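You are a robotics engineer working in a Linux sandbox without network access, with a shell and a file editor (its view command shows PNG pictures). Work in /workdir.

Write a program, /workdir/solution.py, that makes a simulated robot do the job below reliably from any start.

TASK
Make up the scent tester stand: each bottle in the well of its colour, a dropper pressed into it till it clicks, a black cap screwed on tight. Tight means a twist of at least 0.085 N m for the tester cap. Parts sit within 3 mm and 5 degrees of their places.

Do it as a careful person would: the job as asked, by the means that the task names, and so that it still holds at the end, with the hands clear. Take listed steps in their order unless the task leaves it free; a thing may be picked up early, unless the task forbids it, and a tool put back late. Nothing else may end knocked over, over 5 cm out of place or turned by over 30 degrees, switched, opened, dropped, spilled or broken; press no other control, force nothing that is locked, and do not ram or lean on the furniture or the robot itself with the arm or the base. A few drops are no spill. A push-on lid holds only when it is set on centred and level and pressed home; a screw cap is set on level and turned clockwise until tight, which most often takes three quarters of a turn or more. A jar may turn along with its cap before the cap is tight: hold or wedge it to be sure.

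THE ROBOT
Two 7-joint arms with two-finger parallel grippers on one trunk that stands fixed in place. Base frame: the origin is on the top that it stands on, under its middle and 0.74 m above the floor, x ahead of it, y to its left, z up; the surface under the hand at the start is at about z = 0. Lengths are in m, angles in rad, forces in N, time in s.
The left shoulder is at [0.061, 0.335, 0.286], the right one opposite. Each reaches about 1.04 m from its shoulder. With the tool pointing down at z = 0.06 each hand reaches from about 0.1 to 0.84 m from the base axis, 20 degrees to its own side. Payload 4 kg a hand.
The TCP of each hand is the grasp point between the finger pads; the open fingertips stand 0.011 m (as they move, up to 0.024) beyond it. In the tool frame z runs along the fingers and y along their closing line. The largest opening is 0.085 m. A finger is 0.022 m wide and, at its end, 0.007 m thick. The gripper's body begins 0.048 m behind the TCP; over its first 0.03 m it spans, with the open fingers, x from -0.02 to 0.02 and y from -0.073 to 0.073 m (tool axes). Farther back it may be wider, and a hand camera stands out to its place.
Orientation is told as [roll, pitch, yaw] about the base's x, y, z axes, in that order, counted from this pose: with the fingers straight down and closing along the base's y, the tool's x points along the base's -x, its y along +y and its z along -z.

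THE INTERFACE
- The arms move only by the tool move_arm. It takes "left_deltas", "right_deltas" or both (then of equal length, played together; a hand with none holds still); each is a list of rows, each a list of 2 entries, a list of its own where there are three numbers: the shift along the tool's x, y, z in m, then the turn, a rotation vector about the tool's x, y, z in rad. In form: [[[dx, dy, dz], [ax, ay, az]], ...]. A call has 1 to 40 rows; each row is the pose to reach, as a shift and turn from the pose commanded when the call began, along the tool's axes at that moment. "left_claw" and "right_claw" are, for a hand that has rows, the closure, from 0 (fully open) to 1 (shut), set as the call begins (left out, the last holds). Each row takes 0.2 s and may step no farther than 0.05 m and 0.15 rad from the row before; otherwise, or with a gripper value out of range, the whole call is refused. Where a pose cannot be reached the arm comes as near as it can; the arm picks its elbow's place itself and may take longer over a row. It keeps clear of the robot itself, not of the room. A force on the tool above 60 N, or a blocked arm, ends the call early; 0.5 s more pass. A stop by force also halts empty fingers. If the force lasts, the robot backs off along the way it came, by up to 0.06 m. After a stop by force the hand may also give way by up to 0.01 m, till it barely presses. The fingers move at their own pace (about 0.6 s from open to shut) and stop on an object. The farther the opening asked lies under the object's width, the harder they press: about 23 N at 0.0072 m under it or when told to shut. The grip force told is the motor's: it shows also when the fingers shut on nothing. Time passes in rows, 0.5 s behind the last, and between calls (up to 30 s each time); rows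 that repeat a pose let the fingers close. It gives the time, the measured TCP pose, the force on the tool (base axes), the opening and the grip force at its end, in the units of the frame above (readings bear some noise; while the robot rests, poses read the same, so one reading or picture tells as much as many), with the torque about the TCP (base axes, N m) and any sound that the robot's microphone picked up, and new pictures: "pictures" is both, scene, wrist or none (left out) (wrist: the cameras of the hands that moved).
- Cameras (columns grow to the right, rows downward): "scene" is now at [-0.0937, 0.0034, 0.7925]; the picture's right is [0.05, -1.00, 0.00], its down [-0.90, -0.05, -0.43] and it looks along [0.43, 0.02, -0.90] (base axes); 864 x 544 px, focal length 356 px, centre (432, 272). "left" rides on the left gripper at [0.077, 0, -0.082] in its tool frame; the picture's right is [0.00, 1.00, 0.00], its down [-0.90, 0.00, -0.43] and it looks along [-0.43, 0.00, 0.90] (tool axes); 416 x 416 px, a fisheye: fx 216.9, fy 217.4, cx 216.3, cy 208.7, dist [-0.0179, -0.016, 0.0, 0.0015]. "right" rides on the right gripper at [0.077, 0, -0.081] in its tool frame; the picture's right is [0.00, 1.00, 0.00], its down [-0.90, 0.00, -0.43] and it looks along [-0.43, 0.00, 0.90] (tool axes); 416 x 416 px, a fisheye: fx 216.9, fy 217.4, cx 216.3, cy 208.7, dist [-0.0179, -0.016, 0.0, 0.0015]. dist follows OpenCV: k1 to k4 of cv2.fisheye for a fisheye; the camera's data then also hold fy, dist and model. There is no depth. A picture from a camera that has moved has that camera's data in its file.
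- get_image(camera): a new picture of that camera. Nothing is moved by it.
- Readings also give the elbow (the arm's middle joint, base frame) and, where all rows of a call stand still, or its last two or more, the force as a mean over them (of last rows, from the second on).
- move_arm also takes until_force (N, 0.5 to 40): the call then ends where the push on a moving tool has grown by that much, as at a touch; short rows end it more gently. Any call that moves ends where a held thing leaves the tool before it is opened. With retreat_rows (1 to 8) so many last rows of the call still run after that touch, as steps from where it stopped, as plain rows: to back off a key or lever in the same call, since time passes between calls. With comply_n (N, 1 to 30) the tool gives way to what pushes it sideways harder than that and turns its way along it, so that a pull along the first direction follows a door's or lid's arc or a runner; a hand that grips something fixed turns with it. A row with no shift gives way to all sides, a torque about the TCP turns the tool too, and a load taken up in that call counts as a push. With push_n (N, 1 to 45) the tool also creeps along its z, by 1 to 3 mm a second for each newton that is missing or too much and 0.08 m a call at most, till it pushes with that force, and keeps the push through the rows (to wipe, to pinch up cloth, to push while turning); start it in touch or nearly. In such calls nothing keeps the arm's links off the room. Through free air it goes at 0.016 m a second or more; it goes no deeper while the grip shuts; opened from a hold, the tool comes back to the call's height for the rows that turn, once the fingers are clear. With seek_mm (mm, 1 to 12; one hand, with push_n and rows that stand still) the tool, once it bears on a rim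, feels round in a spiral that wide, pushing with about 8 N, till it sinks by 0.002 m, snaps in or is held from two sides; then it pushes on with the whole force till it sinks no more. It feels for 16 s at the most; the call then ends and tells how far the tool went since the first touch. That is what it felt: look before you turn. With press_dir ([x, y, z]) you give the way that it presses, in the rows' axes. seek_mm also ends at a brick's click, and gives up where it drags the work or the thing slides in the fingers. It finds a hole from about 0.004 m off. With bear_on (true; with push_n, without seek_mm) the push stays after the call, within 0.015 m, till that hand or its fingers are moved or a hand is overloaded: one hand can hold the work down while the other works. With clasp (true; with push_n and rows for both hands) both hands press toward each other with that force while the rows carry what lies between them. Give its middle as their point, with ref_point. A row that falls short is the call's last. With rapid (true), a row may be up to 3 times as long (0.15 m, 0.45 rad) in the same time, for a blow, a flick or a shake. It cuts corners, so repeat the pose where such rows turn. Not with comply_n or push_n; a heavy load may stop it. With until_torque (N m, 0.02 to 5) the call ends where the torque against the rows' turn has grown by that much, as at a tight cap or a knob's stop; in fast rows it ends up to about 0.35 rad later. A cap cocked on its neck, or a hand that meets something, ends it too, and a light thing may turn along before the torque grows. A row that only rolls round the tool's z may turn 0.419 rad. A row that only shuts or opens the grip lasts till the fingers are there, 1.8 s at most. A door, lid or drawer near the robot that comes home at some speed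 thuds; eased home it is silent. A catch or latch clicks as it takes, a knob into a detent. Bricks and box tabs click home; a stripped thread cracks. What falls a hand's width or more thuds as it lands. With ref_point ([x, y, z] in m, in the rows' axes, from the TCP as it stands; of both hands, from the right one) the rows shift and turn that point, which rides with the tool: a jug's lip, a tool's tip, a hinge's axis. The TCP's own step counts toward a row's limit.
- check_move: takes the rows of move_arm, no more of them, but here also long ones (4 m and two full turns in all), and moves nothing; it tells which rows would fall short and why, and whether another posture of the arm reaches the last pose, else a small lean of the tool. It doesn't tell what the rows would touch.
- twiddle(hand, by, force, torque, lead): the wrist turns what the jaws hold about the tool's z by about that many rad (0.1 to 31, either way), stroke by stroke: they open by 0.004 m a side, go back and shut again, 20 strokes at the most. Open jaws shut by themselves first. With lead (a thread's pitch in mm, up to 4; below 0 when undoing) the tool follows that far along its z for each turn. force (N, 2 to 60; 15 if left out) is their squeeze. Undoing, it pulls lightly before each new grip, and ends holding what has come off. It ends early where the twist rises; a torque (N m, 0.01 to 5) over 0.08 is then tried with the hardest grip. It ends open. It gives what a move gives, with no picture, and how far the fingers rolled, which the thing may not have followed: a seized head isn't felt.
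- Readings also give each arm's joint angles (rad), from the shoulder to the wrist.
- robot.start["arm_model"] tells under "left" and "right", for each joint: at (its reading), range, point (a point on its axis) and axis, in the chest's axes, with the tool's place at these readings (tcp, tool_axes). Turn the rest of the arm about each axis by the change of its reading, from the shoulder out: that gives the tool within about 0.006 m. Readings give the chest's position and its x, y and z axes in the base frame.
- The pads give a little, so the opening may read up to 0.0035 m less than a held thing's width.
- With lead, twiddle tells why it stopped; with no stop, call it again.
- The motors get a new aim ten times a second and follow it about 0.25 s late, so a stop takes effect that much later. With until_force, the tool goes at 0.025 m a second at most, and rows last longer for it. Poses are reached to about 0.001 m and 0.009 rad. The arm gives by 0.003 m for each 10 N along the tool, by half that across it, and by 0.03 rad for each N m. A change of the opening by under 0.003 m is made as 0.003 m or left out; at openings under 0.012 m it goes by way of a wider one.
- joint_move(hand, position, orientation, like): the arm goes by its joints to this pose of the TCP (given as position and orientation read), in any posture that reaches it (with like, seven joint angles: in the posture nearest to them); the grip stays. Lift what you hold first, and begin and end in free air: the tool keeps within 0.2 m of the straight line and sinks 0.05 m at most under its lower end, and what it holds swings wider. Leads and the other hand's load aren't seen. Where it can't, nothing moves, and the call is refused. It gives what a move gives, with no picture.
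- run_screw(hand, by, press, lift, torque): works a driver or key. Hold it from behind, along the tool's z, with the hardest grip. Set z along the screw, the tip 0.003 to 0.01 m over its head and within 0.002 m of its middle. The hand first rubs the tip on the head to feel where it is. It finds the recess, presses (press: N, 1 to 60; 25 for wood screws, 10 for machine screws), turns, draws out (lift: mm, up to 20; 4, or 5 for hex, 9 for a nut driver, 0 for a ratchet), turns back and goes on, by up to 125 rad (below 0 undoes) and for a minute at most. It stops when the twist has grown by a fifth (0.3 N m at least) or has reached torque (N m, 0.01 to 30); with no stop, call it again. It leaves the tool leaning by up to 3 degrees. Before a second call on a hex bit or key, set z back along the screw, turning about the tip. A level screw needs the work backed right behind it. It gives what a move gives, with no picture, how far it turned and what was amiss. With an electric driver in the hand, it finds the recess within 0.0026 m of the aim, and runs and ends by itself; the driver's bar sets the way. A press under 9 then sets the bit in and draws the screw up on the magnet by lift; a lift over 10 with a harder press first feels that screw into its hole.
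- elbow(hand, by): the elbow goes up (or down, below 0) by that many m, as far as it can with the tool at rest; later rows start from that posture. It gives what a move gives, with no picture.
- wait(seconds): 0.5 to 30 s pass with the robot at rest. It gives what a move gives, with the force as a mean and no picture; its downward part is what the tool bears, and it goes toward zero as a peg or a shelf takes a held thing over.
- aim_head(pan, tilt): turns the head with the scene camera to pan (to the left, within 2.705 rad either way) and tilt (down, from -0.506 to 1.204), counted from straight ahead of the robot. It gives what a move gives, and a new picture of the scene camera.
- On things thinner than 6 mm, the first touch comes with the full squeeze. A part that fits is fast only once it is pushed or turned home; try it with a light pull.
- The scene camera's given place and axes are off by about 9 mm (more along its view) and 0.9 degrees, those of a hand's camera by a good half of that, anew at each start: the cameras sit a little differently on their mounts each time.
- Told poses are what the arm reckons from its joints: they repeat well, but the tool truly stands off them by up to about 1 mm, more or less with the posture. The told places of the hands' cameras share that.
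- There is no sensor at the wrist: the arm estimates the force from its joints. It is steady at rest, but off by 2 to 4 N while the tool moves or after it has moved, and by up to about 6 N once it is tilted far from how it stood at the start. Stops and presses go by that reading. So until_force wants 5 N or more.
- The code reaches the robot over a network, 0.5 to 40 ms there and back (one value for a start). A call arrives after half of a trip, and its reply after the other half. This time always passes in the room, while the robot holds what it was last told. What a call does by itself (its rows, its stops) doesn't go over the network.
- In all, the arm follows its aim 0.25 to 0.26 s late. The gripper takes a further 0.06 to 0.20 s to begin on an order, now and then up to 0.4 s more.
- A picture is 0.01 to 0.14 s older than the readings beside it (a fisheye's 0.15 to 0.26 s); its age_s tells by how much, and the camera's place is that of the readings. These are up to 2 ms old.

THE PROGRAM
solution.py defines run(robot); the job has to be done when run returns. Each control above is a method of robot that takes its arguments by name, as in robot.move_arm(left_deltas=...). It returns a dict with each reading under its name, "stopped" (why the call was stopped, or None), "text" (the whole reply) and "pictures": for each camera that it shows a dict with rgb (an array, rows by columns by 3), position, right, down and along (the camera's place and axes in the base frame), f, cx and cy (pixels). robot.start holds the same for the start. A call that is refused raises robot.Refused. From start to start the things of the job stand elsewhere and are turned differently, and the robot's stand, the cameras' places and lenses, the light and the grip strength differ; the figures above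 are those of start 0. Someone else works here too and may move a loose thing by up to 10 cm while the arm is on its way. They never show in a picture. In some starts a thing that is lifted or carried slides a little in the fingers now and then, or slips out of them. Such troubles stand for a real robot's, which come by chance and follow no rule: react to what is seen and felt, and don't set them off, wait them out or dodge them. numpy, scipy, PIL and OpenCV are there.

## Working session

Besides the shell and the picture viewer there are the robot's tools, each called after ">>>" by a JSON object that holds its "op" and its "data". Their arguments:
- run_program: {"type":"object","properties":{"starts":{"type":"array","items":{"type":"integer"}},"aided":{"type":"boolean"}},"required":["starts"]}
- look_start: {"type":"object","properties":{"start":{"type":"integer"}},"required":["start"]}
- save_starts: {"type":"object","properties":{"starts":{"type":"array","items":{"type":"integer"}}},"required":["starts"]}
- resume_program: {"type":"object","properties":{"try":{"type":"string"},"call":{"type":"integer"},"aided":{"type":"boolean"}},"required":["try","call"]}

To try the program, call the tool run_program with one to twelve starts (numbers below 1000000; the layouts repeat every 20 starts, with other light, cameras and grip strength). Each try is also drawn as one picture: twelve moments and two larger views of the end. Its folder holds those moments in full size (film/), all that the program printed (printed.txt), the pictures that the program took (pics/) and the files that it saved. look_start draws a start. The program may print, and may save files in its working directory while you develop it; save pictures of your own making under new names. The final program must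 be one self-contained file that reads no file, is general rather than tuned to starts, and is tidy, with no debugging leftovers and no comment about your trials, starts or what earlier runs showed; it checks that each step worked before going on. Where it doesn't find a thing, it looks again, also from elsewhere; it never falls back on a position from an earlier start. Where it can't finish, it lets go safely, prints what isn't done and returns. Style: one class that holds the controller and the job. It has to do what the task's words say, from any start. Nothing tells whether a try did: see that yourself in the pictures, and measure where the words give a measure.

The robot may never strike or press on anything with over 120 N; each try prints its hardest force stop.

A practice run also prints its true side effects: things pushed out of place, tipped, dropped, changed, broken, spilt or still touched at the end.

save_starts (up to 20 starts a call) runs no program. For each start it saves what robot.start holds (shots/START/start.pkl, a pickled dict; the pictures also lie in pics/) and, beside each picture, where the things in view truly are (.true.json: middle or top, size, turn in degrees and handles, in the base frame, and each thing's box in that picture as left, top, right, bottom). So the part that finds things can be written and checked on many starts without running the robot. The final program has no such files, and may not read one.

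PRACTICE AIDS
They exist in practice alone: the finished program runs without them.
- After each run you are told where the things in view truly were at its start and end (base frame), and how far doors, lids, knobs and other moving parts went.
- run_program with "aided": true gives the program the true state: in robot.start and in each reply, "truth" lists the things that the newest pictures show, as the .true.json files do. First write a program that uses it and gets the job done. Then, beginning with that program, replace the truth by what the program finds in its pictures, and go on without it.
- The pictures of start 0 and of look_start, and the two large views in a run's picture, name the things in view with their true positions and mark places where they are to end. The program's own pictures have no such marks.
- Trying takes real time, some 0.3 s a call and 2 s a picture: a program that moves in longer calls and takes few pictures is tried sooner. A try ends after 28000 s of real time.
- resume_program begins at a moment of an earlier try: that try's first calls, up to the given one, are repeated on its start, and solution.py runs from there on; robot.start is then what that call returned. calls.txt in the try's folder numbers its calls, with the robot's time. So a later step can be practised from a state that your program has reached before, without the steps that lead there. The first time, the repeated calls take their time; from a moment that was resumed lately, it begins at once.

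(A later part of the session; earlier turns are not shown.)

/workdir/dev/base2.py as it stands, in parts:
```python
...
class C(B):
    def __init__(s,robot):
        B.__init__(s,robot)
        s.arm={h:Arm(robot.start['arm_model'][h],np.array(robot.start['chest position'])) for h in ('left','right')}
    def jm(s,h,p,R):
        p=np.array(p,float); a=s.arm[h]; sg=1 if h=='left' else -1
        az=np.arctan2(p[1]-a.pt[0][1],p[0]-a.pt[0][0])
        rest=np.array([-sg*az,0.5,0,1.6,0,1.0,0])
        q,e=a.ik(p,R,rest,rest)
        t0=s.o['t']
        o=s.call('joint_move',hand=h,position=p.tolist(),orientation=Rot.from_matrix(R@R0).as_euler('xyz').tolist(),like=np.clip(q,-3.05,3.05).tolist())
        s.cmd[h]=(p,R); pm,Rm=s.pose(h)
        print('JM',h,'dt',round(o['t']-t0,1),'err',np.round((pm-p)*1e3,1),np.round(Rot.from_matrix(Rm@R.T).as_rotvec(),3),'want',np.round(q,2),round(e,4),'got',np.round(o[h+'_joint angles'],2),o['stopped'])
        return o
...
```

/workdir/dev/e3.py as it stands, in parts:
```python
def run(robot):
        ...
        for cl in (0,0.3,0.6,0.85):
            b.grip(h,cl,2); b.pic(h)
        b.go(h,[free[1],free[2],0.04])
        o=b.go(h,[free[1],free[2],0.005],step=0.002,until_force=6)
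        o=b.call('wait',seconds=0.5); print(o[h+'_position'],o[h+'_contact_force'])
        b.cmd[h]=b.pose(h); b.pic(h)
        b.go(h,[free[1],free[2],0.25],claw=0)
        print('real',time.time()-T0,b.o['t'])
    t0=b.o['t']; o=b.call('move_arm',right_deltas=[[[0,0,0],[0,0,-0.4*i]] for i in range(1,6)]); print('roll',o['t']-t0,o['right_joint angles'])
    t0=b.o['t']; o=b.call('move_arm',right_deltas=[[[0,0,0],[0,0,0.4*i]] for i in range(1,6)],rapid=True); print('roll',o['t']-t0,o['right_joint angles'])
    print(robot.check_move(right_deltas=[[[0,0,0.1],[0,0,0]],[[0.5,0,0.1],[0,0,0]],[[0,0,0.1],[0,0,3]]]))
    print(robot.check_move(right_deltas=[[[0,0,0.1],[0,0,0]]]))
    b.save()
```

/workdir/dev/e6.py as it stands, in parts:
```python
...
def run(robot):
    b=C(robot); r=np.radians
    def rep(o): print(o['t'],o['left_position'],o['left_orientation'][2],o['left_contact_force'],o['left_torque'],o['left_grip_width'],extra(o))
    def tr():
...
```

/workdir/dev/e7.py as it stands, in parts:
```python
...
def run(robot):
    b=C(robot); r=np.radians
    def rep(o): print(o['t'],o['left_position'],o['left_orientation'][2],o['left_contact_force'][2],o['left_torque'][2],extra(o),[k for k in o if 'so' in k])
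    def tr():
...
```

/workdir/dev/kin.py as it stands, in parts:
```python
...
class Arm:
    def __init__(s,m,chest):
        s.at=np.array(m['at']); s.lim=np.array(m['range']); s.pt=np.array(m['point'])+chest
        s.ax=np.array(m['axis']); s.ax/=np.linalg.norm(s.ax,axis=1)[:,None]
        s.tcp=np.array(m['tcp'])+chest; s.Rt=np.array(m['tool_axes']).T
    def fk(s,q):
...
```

View /workdir/pics/m.png

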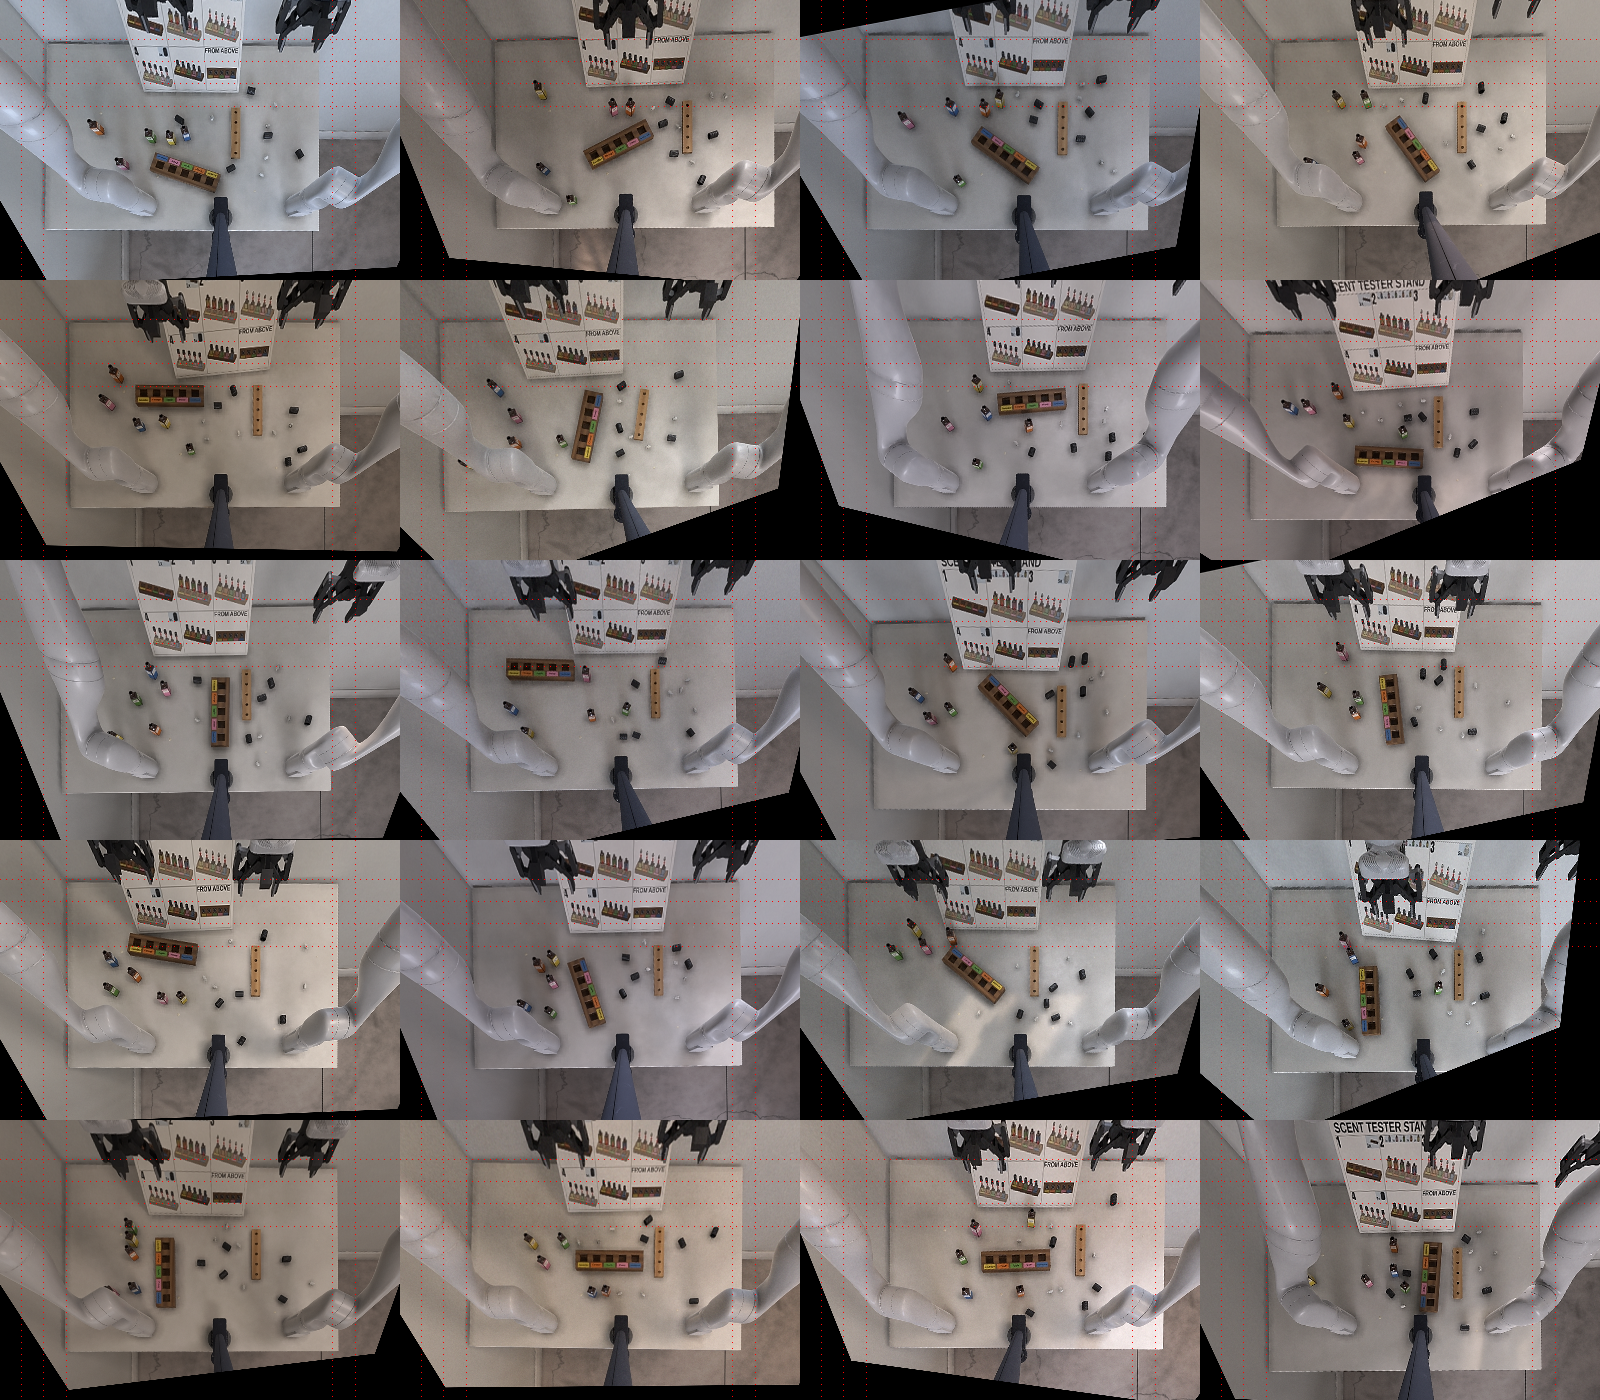

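```bash
cd /workdir
grep -h -i "strokes\|rolled" runs/00[6-9]_start0/printed.txt runs/010_start0/printed.txt | cut -c1-420; tail -n 12 runs/008_start0/calls.txt | cut -c1-200; df -h /workdir | tail -1; cat runs/007_start0/pics/104_left.json | head -c 600
```

```text
210.0 [0.1603, 0.048, 0.115] -0.892 [0.3, 0.1, 1.0] [-0.1, 0.21, -0.19] 0.0392 ['fingers rolled: 6.493', 'strokes: 4', 'stopped: the twist at the wrist rose to the torque asked for']
221.9 [0.1598, 0.0484, 0.1153] -1.189 [0.4, -0.5, 0.2] [0.19, 0.04, -0.21] 0.0387 ['fingers rolled: 0.209', 'strokes: 2', 'stopped: the twist at the wrist rose to the torque asked for']
104 160.9 s move_arm
105 162.6 s move_arm
106 164.4 s move_arm
107 166.1 s move_arm
108 167.9 s move_arm
109 169.6 s move_arm
110 169.6 s get_image
111 210.0 s twiddle
112 210.0 s get_image
113 221.9 s twiddle
114 222.0 s get_image
115 222.0 s get_image
/dev/vda        252G  1.6G   80G   2% /
{"position": [0.457, 0.1168, 0.2772], "right": [-0.0011, -0.71, 0.7042], "down": [-0.9025, 0.3039, 0.305], "along": [-0.4305, -0.6352, -0.6412], "f": 216.9, "cx": 216.3, "cy": 208.7, "fy": 217.4, "dist": [-0.0179, -0.016, 0.0, 0.0015], "model": "fisheye", "age_s": 0.228}
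```

```bash
mkdir -p /workdir/src; cd /workdir; cat > src/a_head.py <<'E'
"""Makes up the scent tester stand: bottles into their wells, then droppers, then caps.

Upright bottles are carried by one hand. A part that lies on its side is taken across its
foot by one hand and passed to the other, which holds it along its axis and sets it in from
above. Poses are 4 x 4 matrices; a part's own z points from its foot to its head.
"""
from itertools import product
from types import SimpleNamespace as Data

import cv2
import numpy as np
from numpy.linalg import inv, norm
from scipy.optimize import least_squares, linear_sum_assignment
from scipy.spatial.transform import Rotation

X, Y, Z = np.eye(3)
HANDS = ('left', 'right')
OTHER = {'left': 'right', 'right': 'left'}
SIDE = {'left': 1, 'right': -1}
DOWN = np.diag([-1., 1., -1., 1.])
STILL = [[0, 0, 0], [0, 0, 0]]
WIDEST = 0.085
TRAVEL_HEIGHT = 0.18
TRAVEL_FLOOR = 0.11
SWIVELS = np.array([0, -0.3, 0.3, -0.6, 0.6, -0.9, 0.9])
JOINT_LIMITS = np.array([2.9, 2.1, 2.6, 2.49, 2.6, 1.97, 2.85])
CAP_TORQUE = 0.13

TABLE = (0.85, 1.22)
CARD = Data(width=0.42, height=0.3, lean=0.6, setback=0.23)
STAND = Data(half=(0.148, 0.04, 0.015), wells=0.056 * np.arange(-2, 3), well_y=0.005, tag_y=-0.026)
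BOARD_HALF = (0.115, 0.02, 0.007)

# solids: (round, from, to, half width) along the axis.  lying: height and droop of the axis.
# edge, bite: where the giver's pad ends along the axis and how far it reaches past the axis.
# reach: the part's middle along the taker's tool.  seat: its middle when set in.  top: its top.
PARTS = {
    'bottle': Data(half=(0.015, 0.015, 0.037), lying=(0.015, 0), edge=-0.016, bite=0.011,
                   foot_width=0.030, head_width=0.030, openings=(0.052, 0.04), reach=0.023,
                   seat=0.049, top=0.086,
                   solids=((False, -0.037, 0.018, 0.015), (True, 0.018, 0.022, 0.011),
                           (True, 0.022, 0.037, 0.009))),
    'dropper': Data(half=(0.0085, 0.0085, 0.012), lying=(0.0075, 0.218), edge=-0.006, bite=0.006,
                    foot_width=0.0112, head_width=0.0128, openings=(0.028, 0.021), reach=0.024,
                    seat=0.091, top=0.103,
                    solids=((True, -0.012, -0.004, 0.00575), (True, -0.004, -0.0023, 0.0085),
                            (True, -0.0023, 0.0075, 0.00665), (True, 0.0075, 0.012, 0.00225))),
    'cap': Data(half=(0.013, 0.013, 0.0175), lying=(0.013, 0), edge=-0.003, bite=0.0095,
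                foot_width=0.0256, head_width=0.0256, openings=(0.043, 0.035), reach=0.0245,
                seat=0.095, top=0.113,
                solids=((True, -0.0175, 0.0175, 0.013),)),
}
KINDS = tuple(PARTS)


def shift(offset):
    pose = np.eye(4)
    pose[:3, 3] = offset
    return pose


def turn(vector):
    pose = np.eye(4)
    pose[:3, :3] = Rotation.from_rotvec(vector).as_matrix()
    return pose


def flat(x, y, yaw, z=0.0):
    return shift([x, y, z]) @ turn(yaw * Z)


def moved(pose, points):
    return np.asarray(points) @ pose[:3, :3].T + pose[:3, 3]


def unit(vectors):
    return vectors / (norm(vectors, axis=-1, keepdims=True) + 1e-12)


def heading(vector):
    return np.arctan2(vector[1], vector[0])


def wrapped(angle):
    return (angle + np.pi) % (2 * np.pi) - np.pi


def between(start, end):
    """The shift and the rotation vector that lead from one pose to another, in its axes."""
    step = inv(start) @ end
    return step[:3, 3], Rotation.from_matrix(step[:3, :3]).as_rotvec()


def zyz(matrices):
    return np.stack([np.arctan2(matrices[..., 1, 2], matrices[..., 0, 2]),
                     np.arccos(np.clip(matrices[..., 2, 2], -1, 1)),
                     np.arctan2(matrices[..., 2, 1], -matrices[..., 2, 0])], -1)


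def lying_pose(kind, x, y, yaw):
    """A part on its side with its head toward yaw; its own x points down."""
    height, droop = PARTS[kind].lying
    return flat(x, y, yaw, height) @ turn((np.pi / 2 + droop) * Y)


def upright_pose(kind, x, y, yaw):
    return flat(x, y, yaw, PARTS[kind].half[2])


def is_upright(pose):
    return abs(pose[2, 2]) > 0.7


def block(pose, half, radius=0.0):
    """An obstacle: a box, grown by a radius, as one row of numbers."""
    return np.r_[pose[:3, :3].ravel(), pose[:3, 3], half, radius]


def ball_blocks(balls):
    return [block(shift(ball[:3]), (0, 0, 0), ball[3]) for ball in balls]


def gaps(balls, blocks):
    """The distance from each ball (x, y, z, radius) to the nearest obstacle."""
    blocks = np.asarray(blocks)
    axes = blocks[:, :9].reshape(-1, 3, 3)
    local = balls[..., :3] @ np.hstack(axes) - np.einsum('mi,mij->mj', blocks[:, 9:12], axes).ravel()
    beyond = np.abs(local.reshape(*balls.shape[:-1], -1, 3)) - blocks[:, 12:15]
    distance = norm(np.maximum(beyond, 0), axis=-1) + np.minimum(beyond.max(-1), 0)
    return (distance - blocks[:, 15]).min(-1) - balls[..., 3]


def placed(poses, balls):
    """Balls given in a tool's frame, at each of the tool's poses."""
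    poses = np.asarray(poses)
    centres = np.einsum('nij,mj->nmi', poses[:, :3, :3], balls[:, :3]) + poses[:, None, :3, 3]
    return np.dstack([centres, np.tile(balls[:, 3], (len(poses), 1))])


def tip_reach(opening):
    """How far the fingertips stand beyond the TCP."""
    return np.sqrt(0.05715 ** 2 - (0.0372 - (WIDEST - opening) / 2) ** 2) - 0.0324


def finger_balls(opening):
    tip, half = tip_reach(opening), opening / 2
    balls = [(x, half + 0.0035, tip - back, 0.0036)
             for x, back in product((-0.008, 0, 0.008), (0.003, 0.011))]
    balls += [(x, half + 0.006, tip - back, 0.0065) for x, back in product((-0.005, 0.005), (0.02, 0.03))]
    return np.array(balls + [(x, -y, z, r) for x, y, z, r in balls])


def body_balls(opening):
    """The finger links, the gripper's body and what is mounted on it."""
    tip, half = tip_reach(opening), opening / 2
    balls = [(x, half + out, tip - back, 0.011)
             for x, (out, back) in product((-0.009, 0.009), ((0.008, 0.042), (0.021, 0.051)))]
    balls += [(0, half / 2 + 0.038, tip - 0.072, 0.016), (0, 0.054, tip - 0.092, 0.016),
              (0, 0.018, -0.08, 0.03), (0.056, 0.024, -0.165, 0.03)]
    balls += [(x, -y, z, r) for x, y, z, r in balls]
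    balls += [(0, 0, -back, 0.044) for back in (0.115, 0.15, 0.19, 0.23, 0.27)]
    return np.array(balls + [(0.08, 0, -0.092, 0.026), (0.05, 0, -0.11, 0.025), (-0.04, 0, -0.125, 0.02)])


def hand_balls(opening, held=None):
    balls = np.vstack([finger_balls(opening), body_balls(opening)])
    if held is None:
        return balls
    wide, _, long = PARTS[held.kind].half
    ends = moved(held.offset, [(wide - long) * Z, (long - wide) * Z])
    return np.vstack([balls, np.c_[ends, [1.2 * wide] * 2]])


def lowest_tip(pose, opening):
    corners = [(x, side * (width / 2 + 0.007), tip_reach(width))
               for x, side, width in product((-0.011, 0.011), (-1, 1), opening)]
    return moved(pose, corners)[:, 2].min()

E
cat > src/c_motion.py <<'E'

class TesterStand:
    """The controller and the job."""

    def __init__(self, robot):
        self.robot = robot
        self.state = robot.start
        self.random = np.random.default_rng(0)
        self.arms = {hand: self.arm_model(hand) for hand in HANDS}
        self.held = dict.fromkeys(HANDS)
        self.mounts = {camera: np.zeros(6) for camera in HANDS + ('scene',)}
        self.corner = self.card = self.stand = self.board = self.tags = None
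        self.things = []
        self.failed = []
        self.level = [0] * len(STAND.wells)

    # Kinematics

    def arm_model(self, hand):
        model, chest = self.state['arm_model'][hand], np.array(self.state['chest position'])
        points = np.array(model['point']) + chest
        twists = np.zeros((7, 4, 4))
        for twist, axis, point in zip(twists, unit(np.array(model['axis'])), points):
            twist[:3, :3] = np.cross(np.eye(3), axis)
            twist[:3, 3] = -np.cross(axis, point)
        tool = shift(np.array(model['tcp']) + chest)
        tool[:3, :3] = np.array(model['tool_axes']).T
        side = SIDE[hand]
        return Data(at=np.array(model['at']), points=points, twists=twists, tool=tool,
                    shoulder=np.r_[points[0, :2], points[1, 2]],
                    signs=np.array([-side, 1, side, 1, side, 1, side]),
                    upper=norm(points[3] - points[1]), fore=norm(points[5] - points[3]),
                    last=norm(tool[:3, 3] - points[5]))

    def forward(self, hand, postures):
        """The tool's poses and the joints' places for a list of postures."""
        arm = self.arms[hand]
        angles = (np.asarray(postures) - arm.at)[:, :, None, None]
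        steps = np.eye(4) + np.sin(angles) * arm.twists + (1 - np.cos(angles)) * (arm.twists @ arm.twists)
        chain, joints = np.eye(4), []
        for index, point in enumerate(arm.points):
            chain = chain @ steps[:, index]
            joints.append(chain[:, :3, :3] @ point + chain[:, :3, 3])
        return chain @ arm.tool, np.stack(joints, 1)

    def inverse(self, hand, poses):
        """A posture for each pose and elbow swivel; NaN where the arm cannot take it."""
        arm = self.arms[hand]
        poses = np.repeat(np.asarray(poses), len(SWIVELS), axis=0)
        swivel = np.tile(SWIVELS, len(poses) // len(SWIVELS))[:, None]
        wrist = poses[:, :3, 3] - arm.last * poses[:, :3, 2] - arm.shoulder
        for _ in range(3):
            span, along = norm(wrist, axis=1, keepdims=True), unit(wrist)
            up = unit(Z - along * along[:, 2:])
            out = np.cos(swivel) * up + np.sin(swivel) * np.cross(along, up)
            cosine = np.clip((arm.upper ** 2 + span ** 2 - arm.fore ** 2) / (2 * arm.upper * span), -1, 0.999)
            upper = cosine * along + np.sqrt(1 - cosine ** 2) * out
            fore = unit(wrist - arm.upper * upper)
            hinge = unit(np.cross(upper, fore))
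            first = zyz(np.stack([np.cross(hinge, upper), hinge, upper], -1))
            back = np.abs(first[:, 2]) > np.pi / 2
            first[back] = first[back] * (1, -1, 1) + (np.pi, 0, np.pi)
            elbow = np.arccos(np.clip((upper * fore).sum(1), -1, 1))
            forearm = np.stack([np.cross(hinge, fore), hinge, fore], 1)
            last = zyz(forearm @ poses[:, :3, :3] * (-1, -1, 1))
            postures = wrapped(np.c_[first, elbow, last] * arm.signs)
            miss = poses[:, :3, 3] - self.forward(hand, postures)[0][:, :3, 3]
            wrist = wrist + miss
        postures[(norm(miss, axis=1) > 0.003) | (np.abs(postures) > JOINT_LIMITS).any(1)
                 | (postures[:, 3] < 0.25)] = np.nan
        return postures.reshape(-1, len(SWIVELS), 7)

    def pose(self, hand):
        pose = shift(self.state[hand + '_position'])
        pose[:3, :3] = Rotation.from_euler('xyz', self.state[hand + '_orientation']).as_matrix()
        return pose @ DOWN

    def posture(self, hand):
        return np.array(self.state[hand + '_joint angles'])

    def width(self, hand):
        return self.state[hand + '_grip_width']

    # Clearance

    def link_balls(self, hand, postures):
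        joints = self.forward(hand, postures)[1]
        shoulder, elbow, wrist = joints[:, 1], joints[:, 3], joints[:, 5]
        centres = [shoulder + (elbow - shoulder) * part for part in (0.4, 0.55, 0.7, 0.85, 1)]
        centres += [elbow + (wrist - elbow) * part for part in (0.2, 0.4, 0.6, 0.8, 1)]
        radii = [0.055] * 3 + [0.07, 0.07, 0.06] + [0.05] * 3 + [0.055]
        return np.dstack([np.stack(centres, 1), np.tile(radii, (len(joints), 1))])

    def arm_balls(self, hand, postures):
        tool = placed(self.forward(hand, postures)[0], hand_balls(self.width(hand), self.held[hand]))
        return np.concatenate([self.link_balls(hand, postures), tool], 1)

    def arm_blocks(self, hand):
        return ball_blocks(self.arm_balls(hand, [self.posture(hand)])[0])

    def room(self):
        """The walls, the card, the trunk and the arms' columns."""
        back, left = self.corner
        blocks = [block(shift([back + 0.5, 0, 0]), (0.5, 2, 2)), block(shift([0, left + 0.5, 0]), (2, 0.5, 2)),
                  block(shift([-0.1, 0, 0]), (0.11, 0.02, 1), 0.02), block(np.eye(4), (0.07, 0.028, 0.095)),
                  block(np.eye(4), (0.02, 0.02, 0.01), 0.03)]
        for arm in self.arms.values():
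            blocks += [block(shift(arm.shoulder), (0, 0, 0), 0.068),
                       block(shift(arm.shoulder * (1, 1, 0)), (0, 0, arm.shoulder[2]), 0.049)]
        if self.card is None:
            return blocks + [block(self.card_pose(back - CARD.setback, left - TABLE[1] / 2, 0),
                                   (0.02, 1, CARD.height), 0.01)]
        return blocks + [block(self.card, (0, CARD.width / 2, CARD.height), 0.01)]

    @staticmethod
    def card_pose(x, y, yaw):
        return flat(x, y, yaw) @ turn(CARD.lean * Y)

    def seat(self, well, height):
        return self.stand @ shift([STAND.wells[well], STAND.well_y, height])

    def clutter(self, but_thing=None, but_well=None):
        """The room and all that stands on the table."""
        blocks = self.room() + [block(self.stand @ shift(STAND.half[2] * Z), STAND.half)]
        if self.board is not None:
            blocks.append(block(self.board @ shift(BOARD_HALF[2] * Z), BOARD_HALF))
        for well, level in enumerate(self.level):
            if level and well != but_well:
                blocks += [block(self.seat(well, 0), (0.015, 0.015, 0.067)),
                           block(self.seat(well, 0), (0.007, 0.007, PARTS[KINDS[level - 1]].top - 0.006), 0.006)]
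        return blocks + [block(thing.pose, PARTS[thing.kind].half) for thing in self.things if thing is not but_thing]

    def stations(self, hand, poses):
        """The best run of postures through the poses with its cost, or None."""
        runs = self.inverse(hand, poses).transpose(1, 0, 2)
        steps = np.abs(np.diff(runs, axis=1, prepend=runs[:, :1])).max((1, 2))
        usable = steps < 1.5
        if not usable.any():
            return None
        runs = runs[usable]
        clear = gaps(self.link_balls(hand, runs.reshape(-1, 7)), self.room()).reshape(len(runs), -1).min(1)
        slack = (JOINT_LIMITS - np.abs(runs)).min((1, 2))
        cost = (0.4 * np.abs(SWIVELS[usable]) + 0.08 * np.abs(runs[:, 0] - self.posture(hand)).max(1)
                + 8 * np.maximum(0.08 - clear, 0) + 1.5 * np.maximum(0.3 - slack, 0)
                + np.maximum(0.7 - runs[:, :, 3].min(1), 0) + np.where(clear > 0.005, 0, np.inf))
        best = cost.argmin()
        return Data(hand=hand, poses=poses, postures=runs[best], cost=cost[best]) if cost[best] < np.inf else None

    # Motion

    def command(self, control, **arguments):
        """Calls the robot, and notices a thing that has left the fingers."""
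        self.state = getattr(self.robot, control)(**arguments)
        for hand in HANDS:
            held = self.held[hand]
            if held is not None and self.width(hand) < 0.6 * held.width:
                self.held[hand] = None
                raise RuntimeError(f'the {held.kind} slipped out of the {hand} hand')
        return self.state

    def rows(self, hand, poses, pace=0.035, spin=0.14):
        start = last = self.pose(hand)
        rows = []
        for pose in poses:
            offset, rotation = between(last, pose)
            count = int(max(norm(offset) / pace, norm(rotation) / spin)) + 1
            for part in np.arange(1, count + 1) / count:
                step = between(start, last @ shift(offset * part) @ turn(rotation * part))
                rows.append([vector.tolist() for vector in step])
            last = pose
        return rows

    def glide(self, hand, *poses, **options):
        """Moves the tool along straight lines; tells whether it was stopped."""
        return self.command('move_arm', **{hand + '_deltas': self.rows(hand, poses)}, **options)['stopped']

    def reach(self, hand, *poses, **options):
        """Moves the tool along straight lines that have to be free."""
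        stopped = self.glide(hand, *poses, **options)
        offset, rotation = between(self.pose(hand), poses[-1])
        if norm(offset) > 0.004 or norm(rotation) > 0.04:
            raise RuntimeError(f'the {hand} hand fell short: {stopped}')

    def press(self, hand, force, rows=5, **options):
        return self.command('move_arm', **{hand + '_deltas': [STILL] * rows}, push_n=force, **options)

    def set_opening(self, hand, opening):
        if opening == 0 or abs(opening - self.width(hand)) > 0.002:
            self.command('move_arm', **{hand + '_deltas': [STILL], hand + '_claw': max(0, 1 - opening / WIDEST)})
        return self.width(hand)

    def let_go(self, hand, opening):
        self.held[hand] = None
        self.set_opening(hand, opening)

    def rise(self, hand):
        """Draws the hand back from the work and up to where it can travel."""
        pose = self.pose(hand)
        if pose[2, 3] < TRAVEL_HEIGHT - 0.025:
            self.glide(hand, *self.approach(pose, 0.03)[1::-1])

    @staticmethod
    def approach(goal, distance, height=TRAVEL_HEIGHT):
        """The poses by which a goal is approached: high above it, just before it, and itself."""
        low = goal @ shift(-distance * Z)
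        return [shift(max(height - low[2, 3], 0) * Z) @ low, low, goal]

    def route(self, hand, goal):
        """Postures that lead to the goal clear of everything, or None."""
        start = self.posture(hand)
        blocks = self.room() + self.arm_blocks(OTHER[hand]) + [block(np.eye(4), (2, 2, TRAVEL_FLOOR))]
        needed = np.minimum(gaps(self.arm_balls(hand, [start, goal]), blocks).min() - 0.002, 0.005)

        def free(first, last):
            count = int(np.abs(last - first).max() / 0.1) + 2
            return all(gaps(self.arm_balls(hand, part), blocks).min() > needed
                       for part in np.array_split(np.linspace(first, last, count), count // 8 + 1))

        if free(start, goal):
            return [goal]
        noise = self.random.normal(size=(300, 7)) * (0.3, 0.25, 0.2, 0.3, 0.2, 0.3, 0) - (0, 0.2, 0, 0, 0, 0, 0)
        vias = np.clip(start + (goal - start) * self.random.random((300, 7)) + noise, -JOINT_LIMITS, JOINT_LIMITS)
        vias = vias[np.argsort(norm(vias - start, axis=1) + norm(vias - goal, axis=1))]
        return next(([via, goal] for via in vias if free(via, via) and free(start, via) and free(via, goal)), None)

    def swing(self, hand, route, pose=None):
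        """Follows a route by the joints, in legs short enough to be taken directly."""
        legs = []
        for first, last in zip([self.posture(hand)] + route, route):
            legs += list(np.linspace(first, last, int(np.abs(last - first).max() / 2) + 2)[1:])
        poses = list(self.forward(hand, legs)[0])
        if pose is not None:
            poses[-1] = pose
        for posture, target in zip(legs, poses):
            orientation = Rotation.from_matrix((target @ DOWN)[:3, :3]).as_euler('xyz')
            reply = self.command('joint_move', hand=hand, position=target[:3, 3].tolist(),
                                 orientation=orientation.tolist(), like=posture.tolist())
            if reply['stopped']:
                raise RuntimeError(f'the {hand} arm was stopped on its way: {reply["stopped"]}')

    def park(self, hand):
        """Raises the arm out of the way of the other arm and of the head's camera."""
        posture = np.r_[np.array([0.3 * SIDE[hand], -0.25, 0, 1.35, 0, 1.5]) * self.arms[hand].signs[:6],
                        np.clip(self.posture(hand)[6], -2.6, 2.6)]
        if np.abs(posture - self.posture(hand)).max() > 0.15:
            self.rise(hand)
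            route = self.route(hand, posture)
            if route is None:
                raise RuntimeError(f'the {hand} arm has no way to its parking place')
            self.swing(hand, route)

    def travel(self, run, meeting=False):
        """Takes an arm to the first pose of a run; the other arm makes room for the whole run."""
        hand, other = run.hand, OTHER[run.hand]
        self.rise(hand)
        crowded = not meeting and gaps(self.arm_balls(hand, run.postures), self.arm_blocks(other)).min() < 0.06
        route = None if crowded else self.route(hand, run.postures[0])
        if route is None and not meeting:
            self.park(other)
            route = self.route(hand, run.postures[0])
        if route is None:
            raise RuntimeError(f'the {hand} arm finds no free way')
        self.swing(hand, route, run.poses[0])

    def can_reach(self, hand, *poses):
        reply = self.robot.check_move(**{hand + '_deltas': self.rows(hand, poses)})
        return 'fall short' not in reply['text']

E
```

```text
(no output)
```

```bash
cd /workdir; python3 - <<'E'
s=open('src/c_motion.py').read()
a=s.index('    def rise(self, hand):'); b=s.index('    def route(self')
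s=s[:a]+'''    def rise(self, hand):
        """Draws the hand straight up to where it can travel."""
        pose = self.pose(hand)
        if pose[2, 3] < TRAVEL_HEIGHT - 0.025:
            self.glide(hand, shift((TRAVEL_HEIGHT - pose[2, 3]) * Z) @ pose)

'''+s[b:]
s=s.replace('''        self.state = getattr(self.robot, control)(**arguments)
''','''        self.state = getattr(self.robot, control)(**arguments)
        self.sounds += str(self.state.get('heard', ''))
''').replace("        self.failed = []\n","        self.failed = []\n        self.sounds = ''\n")
open('src/c_motion.py','w').write(s)
s=open('src/a_head.py').read()
s=s.replace('''def block(pose''','''def approach(goal, height):
    """The poses by which a goal is approached: at travelling height, just above it, and itself."""
    return [shift(max(TRAVEL_HEIGHT - goal[2, 3], height) * Z) @ goal, shift(height * Z) @ goal, goal]


def block(pose''').replace('''STILL = ''','''ACROSS = np.array([[0, 0, 1, 0], [0, -1, 0, 0], [1, 0, 0, 0], [0, 0, 0, 1.]])
ALONG = np.array([[0, 1, 0, 0], [1, 0, 0, 0], [0, 0, -1, 0], [0, 0, 0, 1.]])
STILL = ''')
open('src/a_head.py','w').write(s)
E
cat > src/e_plan.py <<'E'
    # Planning

    def doubt(self, hand, pose):
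        """The cost of a pose like one that has failed before."""
        return sum(hand == tried and np.abs(pose - before).max() < 0.04 for tried, before in self.failed)

    @staticmethod
    def squeeze(poses, opening, blocks):
        """The cost of how closely the hand passes the obstacles on its way down."""
        way = [shift(height * Z) @ poses[-1] for height in (0, 0.012, 0.03, 0.06)] + [poses[0]]
        gap = min(gaps(placed(way, finger_balls(opening)), blocks).min(),
                  gaps(placed(way, body_balls(opening)), blocks).min() - 0.003)
        return 50 * max(0.012 - gap, 0) if gap > 0.0005 else np.inf

    @staticmethod
    def sunk(tool, bite, opening, width):
        """The tool pushed on till its tips are a bite past its origin or near the table; else None."""
        tool = tool @ shift((bite - tip_reach(width)) * Z)
        back = max(0.0015 - lowest_tip(tool, (opening, width)), 0) / -tool[2, 2]
        return tool @ shift(-back * Z) if bite - back > 0.0025 else None

    def plain_grips(self, thing):
        """Grips round the thing's middle, from any side and at any lean."""
        part, upright = PARTS[thing.kind], is_upright(thing.pose)
        anchor = thing.pose[:3, 3] + (0.009 * Z if upright and thing.kind == 'bottle' else 0)
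        yaw = heading(thing.pose[:3, 0 if upright else 2])
        for quarter, lean in product(range(4), (0, 0.26, -0.26, 0.52, -0.52, 0.73, -0.73)):
            width = 2 * part.half[0 if upright or quarter % 2 == 0 else 2]
            tool = shift(anchor) @ turn((yaw + quarter * np.pi / 2) * Z) @ DOWN @ turn(lean * Y)
            for spare, cost in ((0.022, 0), (0.01, 0.25)):
                pose = self.sunk(tool @ shift(0.009 * np.sin(lean) * X), part.bite, width + spare, width)
                if pose is not None and width + spare < WIDEST:
                    yield Data(tool=pose, offset=inv(pose) @ thing.pose, opening=width + spare, width=width,
                               cost=cost + 0.9 * abs(lean), passable=False)

    def foot_grips(self, thing):
        """Grips across the foot of a lying thing that leave its head free for the other hand."""
        part = PARTS[thing.kind]
        taker = hand_balls(part.openings[0])
        for flip, pitch in product((0, np.pi), (0, 0.22, -0.18, 0.44, 0.66)):
            local = (shift((part.edge - 0.005 * abs(np.tan(pitch))) * Z) @ ACROSS @ turn(pitch * Y)
                     @ shift(-0.011 * X) @ turn(flip * Z))
            meeting = inv(local @ shift((part.bite - tip_reach(part.foot_width)) * Z)) @ inv(shift(part.reach * Z) @ ALONG)
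            if gaps(placed([meeting], taker), ball_blocks(body_balls(part.foot_width))).min() < 0.002:
                continue
            for roll, opening in product((0,) if thing.kind == 'bottle' else (0, 0.2, -0.2), part.openings):
                rolled = thing.pose @ turn(roll * Z)
                pose = self.sunk(rolled @ local, part.bite, opening, part.foot_width)
                if pose is not None:
                    cost = 0.9 * abs(pitch) + 1.6 * abs(roll) + 0.25 * (opening < part.openings[0]) + 0.03 * flip
                    yield Data(tool=pose, offset=inv(pose) @ rolled, opening=opening, width=part.foot_width,
                               cost=cost, passable=True)

    def open_wells(self, thing):
        """The wells that are ready for this thing."""
        ready = [well for well, level in enumerate(self.level) if level == KINDS.index(thing.kind)]
        return [well for well in ready if thing.kind != 'bottle' or well == thing.well]

    def insertion_poses(self, kind, offset, well, spin):
        return approach(self.seat(well, PARTS[kind].seat) @ turn(spin * Z) @ inv(offset), 0.034)

    def insertion(self, hand, kind, offset, wells):
        """The best way for a hand to set what it holds into one of the wells, or None."""
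        best = None
        count = 4 if kind == 'bottle' else 12
        for well in wells:
            blocks = self.clutter(but_well=well)
            for spin in np.arange(count) * 2 * np.pi / count:
                poses = self.insertion_poses(kind, offset, well, spin)
                run = self.stations(hand, poses)
                if run is None:
                    continue
                run.well, run.spin = well, spin
                run.cost += self.squeeze(poses, PARTS[kind].head_width + 0.01, blocks) + self.doubt(hand, poses[-1])
                run.cost += 0.1 * abs(run.postures[-1, 6] + SIDE[hand] * (kind == 'cap'))
                if run.cost < (best.cost if best else np.inf):
                    best = run
        return best

    def takers(self, thing, known):
        """For each hand, the well to which it had best take this thing when it is handed it."""
        wells = self.open_wells(thing)
        offset = shift(PARTS[thing.kind].reach * Z) @ ALONG
        for hand, well in product(HANDS, wells):
            if (hand, well) not in known:
                known[hand, well] = self.insertion(hand, thing.kind, offset, [well])
        return {hand: min((Data(well=well, cost=known[hand, well].cost - (known[OTHER[hand], well] is None))
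                           for well in wells if known[hand, well]), key=lambda way: way.cost, default=None)
                for hand in HANDS}

    def choose(self, things):
        """The best plan to bring one of the things to its well, or at least to a better place."""
        known, plans = {}, []
        for thing in things:
            upright = is_upright(thing.pose)
            takers = self.takers(thing, known)
            if not any(takers.values()) and thing.kind != 'bottle':
                continue
            blocks = self.clutter(but_thing=thing)
            grips = list(self.plain_grips(thing)) + ([] if upright else list(self.foot_grips(thing)))
            best = None
            for grip in sorted(grips, key=lambda grip: grip.cost + 4 * (not upright and not grip.passable)):
                direct = grip.passable or (upright and thing.kind == 'bottle')
                if best and best.cost < grip.cost + 4 * (not direct) - 1:
                    break
                poses = approach(grip.tool, 0.048 if upright else 0.033)
                cost = grip.cost + self.squeeze(poses, grip.opening, blocks)
                for run in (self.stations(hand, poses) for hand in HANDS if cost < np.inf):
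                    if run is None:
                        continue
                    if grip.passable:
                        goal = takers[OTHER[run.hand]]
                    else:
                        goal = direct and self.insertion(run.hand, thing.kind, grip.offset, self.open_wells(thing))
                    total = cost + run.cost + self.doubt(run.hand, grip.tool) + (goal.cost if goal else 5)
                    if best is None or total < best.cost:
                        best = Data(thing=thing, grip=grip, run=run, cost=total, well=goal.well if goal else None)
            plans += [best] if best else []
        if not plans:
            raise RuntimeError(f'there is no free grip on any {things[0].kind}')
        return min(plans, key=lambda plan: plan.cost)

    def meeting(self, giver):
        """Runs for both hands to pass a thing in the air, over a free part of the table."""
        held, taker = self.held[giver], OTHER[giver]
        part, blocks, best = PARTS[held.kind], self.clutter(), None
        rise = np.pi / 4 - np.arcsin(held.offset[2, 2]) / 2
        for x, y, yaw in product((0.32, 0.39), (0, -0.08, 0.08), (0, 0.35, -0.35)):
            pose = flat(x, y, yaw + SIDE[taker] * np.pi / 2, 0.165) @ turn((np.pi / 2 - rise) * Y)
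            give = pose @ inv(held.offset)
            giving = self.stations(giver, [give, give @ shift(-0.07 * Z)])
            below = gaps(np.array([x, y, 0.02, 0]), blocks)
            for flip in (0, np.pi) if giving else ():
                offset = shift(part.reach * Z) @ turn(flip * Z) @ ALONG
                take = pose @ inv(offset)
                taking = self.stations(taker, [take @ shift(-0.06 * Z), take])
                if taking is None or gaps(placed([give, take], body_balls(0.045)), blocks).min() < 0.015:
                    continue
                cost = (giving.cost + taking.cost + 0.3 * abs(yaw) + 4 * max(0.06 - below, 0)
                        + self.doubt(giver, give) + self.doubt(taker, take))
                if best is None or cost < best.cost:
                    best = Data(giving=giving, taking=taking, offset=offset, cost=cost)
        if best is None:
            raise RuntimeError('the hands find no place to meet')
        return best

    def resting_place(self, hand):
        """A run that lays the held thing on a free spot in reach of both hands; a bottle upright if it can be."""
        held = self.held[hand]
        part, blocks, best = PARTS[held.kind], self.clutter(), None
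        axis = held.offset[:3, 2]
        angle = np.arctan2(axis[0], -axis[2])
        if abs(axis[1]) > 0.7:
            lean = 0.0
        elif held.kind == 'bottle' and abs(angle) < 0.85:
            lean = angle
        else:
            lean = min((angle + np.pi / 2, angle - np.pi / 2, angle - 1.5 * np.pi, angle + 1.5 * np.pi),
                       key=lambda value: abs(value - 0.05))
        tool = DOWN @ turn(np.clip(lean, -0.75, 0.95) * Y)
        pose = tool @ held.offset
        slope = abs(pose[2, 2])
        lowest = min(pose[2, 3] - slope * part.half[2] - np.sqrt(max(1 - slope ** 2, 0)) * part.half[0],
                     lowest_tip(tool, (held.width,)))
        tool = shift(np.r_[-pose[:2, 3], 0.001 - lowest]) @ tool
        spots = [(x, y) for x, y in product(np.arange(0.2, 0.5, 0.03), np.arange(-0.27, 0.28, 0.03))
                 if all(0.26 < norm(arm.shoulder[:2] - (x, y)) < 0.67 for arm in self.arms.values())]
        room = gaps(np.c_[spots, np.tile((0.01, 0), (len(spots), 1))], blocks)
        for index, yaw in product(np.argsort(-room)[:6], np.arange(8) * np.pi / 4):
            poses = approach(flat(*spots[index], yaw) @ tool, 0.02)
            run = self.stations(hand, poses)
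            if run is not None:
                run.cost += self.squeeze(poses, held.width + 0.015, blocks) - 10 * min(room[index], 0.08)
                run.cost += self.doubt(hand, poses[-1])
                best = run if run.cost < (best.cost if best else np.inf) else best
        if best is None:
            raise RuntimeError(f'there is no free spot for the {held.kind}')
        return best

    def viewpoint(self, target, height, hands=HANDS, roll=None):
        """A run to where a hand's camera looks down on the target, with the wrist near a given roll."""
        blocks, best = self.room(), None
        for hand, yaw in product(hands, np.arange(12) * np.pi / 6):
            tool = flat(*target, yaw, height) @ DOWN @ shift(-0.04 * X)
            offset = tool[:2, 3] - self.arms[hand].shoulder[:2]
            for nearest in (0.22, 0.3):
                change = np.clip(norm(offset), nearest, 0.62) - norm(offset)
                pose = shift(np.r_[unit(offset) * change, 0]) @ tool
                run = self.stations(hand, [pose])
                if run is None or gaps(placed([pose], body_balls(WIDEST)), blocks).min() < 0.025:
                    continue
                run.cost += 8 * abs(change) + (0 if roll is None else abs(run.postures[0, 6] - roll))
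                best = run if best is None or run.cost < best.cost else best
        return best

E
cat > src/f_job.py <<'E'
    # The job

    def attempt(self, run, meeting=False):
        """Travels to a run, which counts as failed until it has been carried out."""
        self.trying = (run.hand, run.poses[-1])
        self.travel(run, meeting)

    def is_at(self, run, index):
        offset, rotation = between(self.pose(run.hand), run.poses[index])
        return (norm(offset) < (0.015 if index else 0.04) and norm(rotation) < 0.3
                and self.can_reach(run.hand, *run.poses[index:]))

    def candidates(self, kind):
        """The known things of a kind that a well is waiting for; searches if there are none."""
        for searching in (False, True):
            if searching:
                self.survey(kind)
            things = [thing for thing in self.things if thing.kind == kind and self.open_wells(thing)]
            if things:
                return things
        raise RuntimeError(f'no {kind} was found')

    def close_in(self, kind):
        """Brings a hand over a thing, looking from high and from low; gives the plan for it."""
        plan = self.choose(self.candidates(kind))
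        for _ in range(6):
            hand, thing = plan.run.hand, plan.thing
            self.attempt(plan.run)
            self.set_opening(hand, plan.grip.opening)
            self.map_table(self.look(hand))
            for index in (0, 1):
                if not any(thing is other for other in self.candidates(kind)):
                    plan = self.choose(self.candidates(kind))
                    break
                plan = self.choose([thing])
                if plan.run.hand != hand or not self.is_at(plan.run, index):
                    self.failed.append(self.trying) if index == 0 and not self.can_reach(hand, self.trying[1]) else None
                    break
                self.trying = (hand, plan.grip.tool)
                self.set_opening(hand, plan.grip.opening)
                self.reach(hand, *plan.run.poses[index:2])
                if index:
                    return plan
                self.examine(thing, self.look(hand))
        raise RuntimeError(f'no hand got over a {kind}')

    def pick(self, plan):
        hand, grip, thing = plan.run.hand, plan.grip, plan.thing
        self.reach(hand, grip.tool, until_force=10)
        width = self.set_opening(hand, 0)
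        if abs(width - grip.width) > (0.0012 if grip.passable and thing.kind == 'dropper' else 0.005):
            self.set_opening(hand, max(grip.opening, width + 0.006))
            self.forget(thing)
            raise RuntimeError(f'the grip on the {thing.kind} is {width * 1000:.1f} mm wide')
        self.forget(thing)
        self.held[hand] = Data(kind=thing.kind, well=thing.well, offset=grip.offset, width=width)
        self.reach(hand, plan.run.poses[0])
        self.check_held(hand, [self.look(hand)])

    def set_down(self, hand):
        held = self.held[hand]
        run = self.resting_place(hand)
        self.attempt(run)
        self.reach(hand, run.poses[1])
        self.glide(hand, run.poses[2], until_force=7)
        self.let_go(hand, held.width + 0.015)
        self.reach(hand, run.poses[0])
        self.map_table(self.look(hand))

    def hand_over(self, giver):
        """Passes the held thing to the other hand, which takes it by its head."""
        taker, held = OTHER[giver], self.held[giver]
        part, meeting = PARTS[held.kind], self.meeting(giver)
        self.attempt(meeting.giving)
        self.attempt(meeting.taking, meeting=True)
        self.set_opening(taker, part.openings[0])
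        self.check_held(giver, [self.look(giver), self.look(taker)])
        goal = self.pose(giver) @ held.offset @ inv(meeting.offset)
        for back in (0, 0.003):
            self.reach(taker, goal @ shift(-0.02 * Z))
            self.reach(taker, goal @ shift(-back * Z), until_force=10)
            width = self.set_opening(taker, 0)
            if abs(width - part.head_width) < 0.002:
                break
            self.set_opening(taker, part.openings[0])
        else:
            self.reach(taker, meeting.taking.poses[0])
            raise RuntimeError(f'the {taker} hand got no proper hold on the {held.kind}')
        self.held[taker] = Data(kind=held.kind, well=held.well, offset=meeting.offset, width=width)
        self.let_go(giver, part.openings[0])
        self.reach(giver, meeting.giving.poses[1])
        self.check_held(taker, [self.look(taker), self.look(giver)])

    def line_up(self, hand, well):
        """Holds the thing just above its place, as freshly seen; gives the pose at which it is in."""
        held = self.held[hand]
        for _ in range(3):
            run = self.insertion(hand, held.kind, held.offset, [well])
            if run is None:
                break
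            self.attempt(run)
            for index in (0, 1):
                view = self.look(hand)
                self.refit_stand(view)
                self.check_held(hand, [view])
                run.poses = self.insertion_poses(held.kind, held.offset, well, run.spin)
                if not self.is_at(run, index):
                    self.failed.append(self.trying)
                    break
                self.reach(hand, *run.poses[index:2])
            else:
                return run.poses[2]
        raise RuntimeError(f'the {hand} hand cannot get over well {well + 1}')

    def lower(self, hand, goal, slack):
        """Lowers the thing into its place, feeling for it if need be; tells whether it went in."""
        self.glide(hand, shift(-0.006 * Z) @ goal, until_force=7)
        if self.pose(hand)[2, 3] - goal[2, 3] > slack:
            self.press(hand, 10, seek_mm=4, press_dir=(-goal[2, :3]).tolist())
        return self.pose(hand)[2, 3] - goal[2, 3] < slack

    def seat_bottle(self, hand, goal):
        return self.lower(hand, goal, 0.006)

    def seat_dropper(self, hand, goal):
        self.sounds = ''
        if self.lower(hand, goal, 0.0045):
            for force in (18, 24, 32):
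                if 'snap' not in self.sounds:
                    self.press(hand, force, rows=8)
        return 'snap' in self.sounds

    def free_roll(self, hand, well, way):
        """How far the hand can roll one way over a well, up to a stroke's half."""
        pose, blocks = self.pose(hand), self.clutter(but_well=well) + self.arm_blocks(OTHER[hand])
        for angle in np.arange(0.1, 2.05, 0.1):
            if (gaps(placed([pose @ turn(way * angle * Z)], body_balls(0.04)), blocks).min() < 0.004
                    or abs(self.posture(hand)[6] + SIDE[hand] * way * angle) > 2.5):
                break
        return angle - 0.1

    def roll(self, hand, angle, **options):
        rows = [[[0, 0, 0], [0, 0, float(step)]] for step in np.linspace(0, angle, int(abs(angle) / 0.35) + 2)[1:]]
        self.command('move_arm', **{hand + '_deltas': rows}, **options)

    def screw_cap(self, hand, well):
        """Turns the cap on, stroke by stroke, until it has run down its thread and is tight."""
        start = self.pose(hand)
        ahead = self.free_roll(hand, well, 1)
        self.press(hand, 5, rows=3)
        self.roll(hand, ahead, push_n=5)
        self.let_go(hand, PARTS['cap'].head_width + 0.01)
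        tight = 0
        for _ in range(16):
            back = self.free_roll(hand, well, -1)
            self.roll(hand, -back)
            reply = self.command('twiddle', hand=hand, by=max(self.free_roll(hand, well, 1), 0.5),
                                 force=20, torque=CAP_TORQUE, lead=3.0)
            tight = tight + 1 if 'torque asked' in reply['text'] else 0
            if tight == 2:
                return start[2, 3] - self.pose(hand)[2, 3] > 0.001
        return False

    def insert(self, hand, well):
        kind = self.held[hand].kind
        for _ in range(3):
            goal = self.line_up(hand, well)
            if kind == 'cap':
                done = self.lower(hand, goal, 0.005)
            else:
                done = self.seat_bottle(hand, goal) if kind == 'bottle' else self.seat_dropper(hand, goal)
            if done:
                break
            self.rise(hand)
        else:
            raise RuntimeError(f'the {kind} does not go into its place at well {well + 1}')
        if kind == 'cap' and not self.screw_cap(hand, well):
            print(f'The cap at well {well + 1} did not get tight.')
        self.let_go(hand, PARTS[kind].head_width + 0.01)
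        self.level[well] += 1
        self.rise(hand)
        self.confirm(well, self.look(hand))

    def mount(self, kind):
        """Brings one thing of a kind to its place, or to a spot from where that can be done."""
        plan = self.close_in(kind)
        self.pick(plan)
        hand = plan.run.hand
        if plan.well is None:
            return self.set_down(hand)
        if plan.grip.passable:
            self.hand_over(hand)
            hand = OTHER[hand]
        self.insert(hand, plan.well)

    def clear_hands(self):
        """Puts down what the hands hold and draws them up."""
        for hand in HANDS:
            if self.held[hand] is None and self.width(hand) < 0.02:
                self.set_opening(hand, 0.028)
            self.rise(hand)
        for hand in HANDS:
            if self.held[hand] is not None:
                self.set_down(hand)

    def persist(self, step, done, tries):
        """Repeats a step until it is done, starting afresh after each setback."""
        for _ in range(tries):
            if done():
                break
            self.trying = None
            try:
                self.clear_hands()
                step()
            except (RuntimeError, self.robot.Refused) as setback:
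                print(f'Setback at {self.state["t"]:.0f} s: {setback}')
                self.failed += [self.trying] if self.trying else []
        return done()

    def work(self):
        if self.persist(self.get_bearings, lambda: self.tags is not None, 3):
            for level, kind in enumerate(KINDS):
                self.persist(lambda: self.mount(kind), lambda: level not in self.level, 16)
        self.persist(self.finish, lambda: self.finished, 3)
        for well, level in enumerate(self.level):
            if level < len(KINDS):
                print(f'Not done: well {well + 1} lacks its {", ".join(KINDS[level:])}.')

    def finish(self):
        for hand in HANDS:
            self.park(hand)
        self.finished = True


def run(robot):
    TesterStand(robot).work()
E
sed -i "s/        self.sounds = ''\$/        self.sounds = ''\n        self.trying = None\n        self.finished = False/" src/c_motion.py; grep -n "finished\|trying" src/c_motion.py
```

```text
16:        self.trying = None
17:        self.finished = False
```

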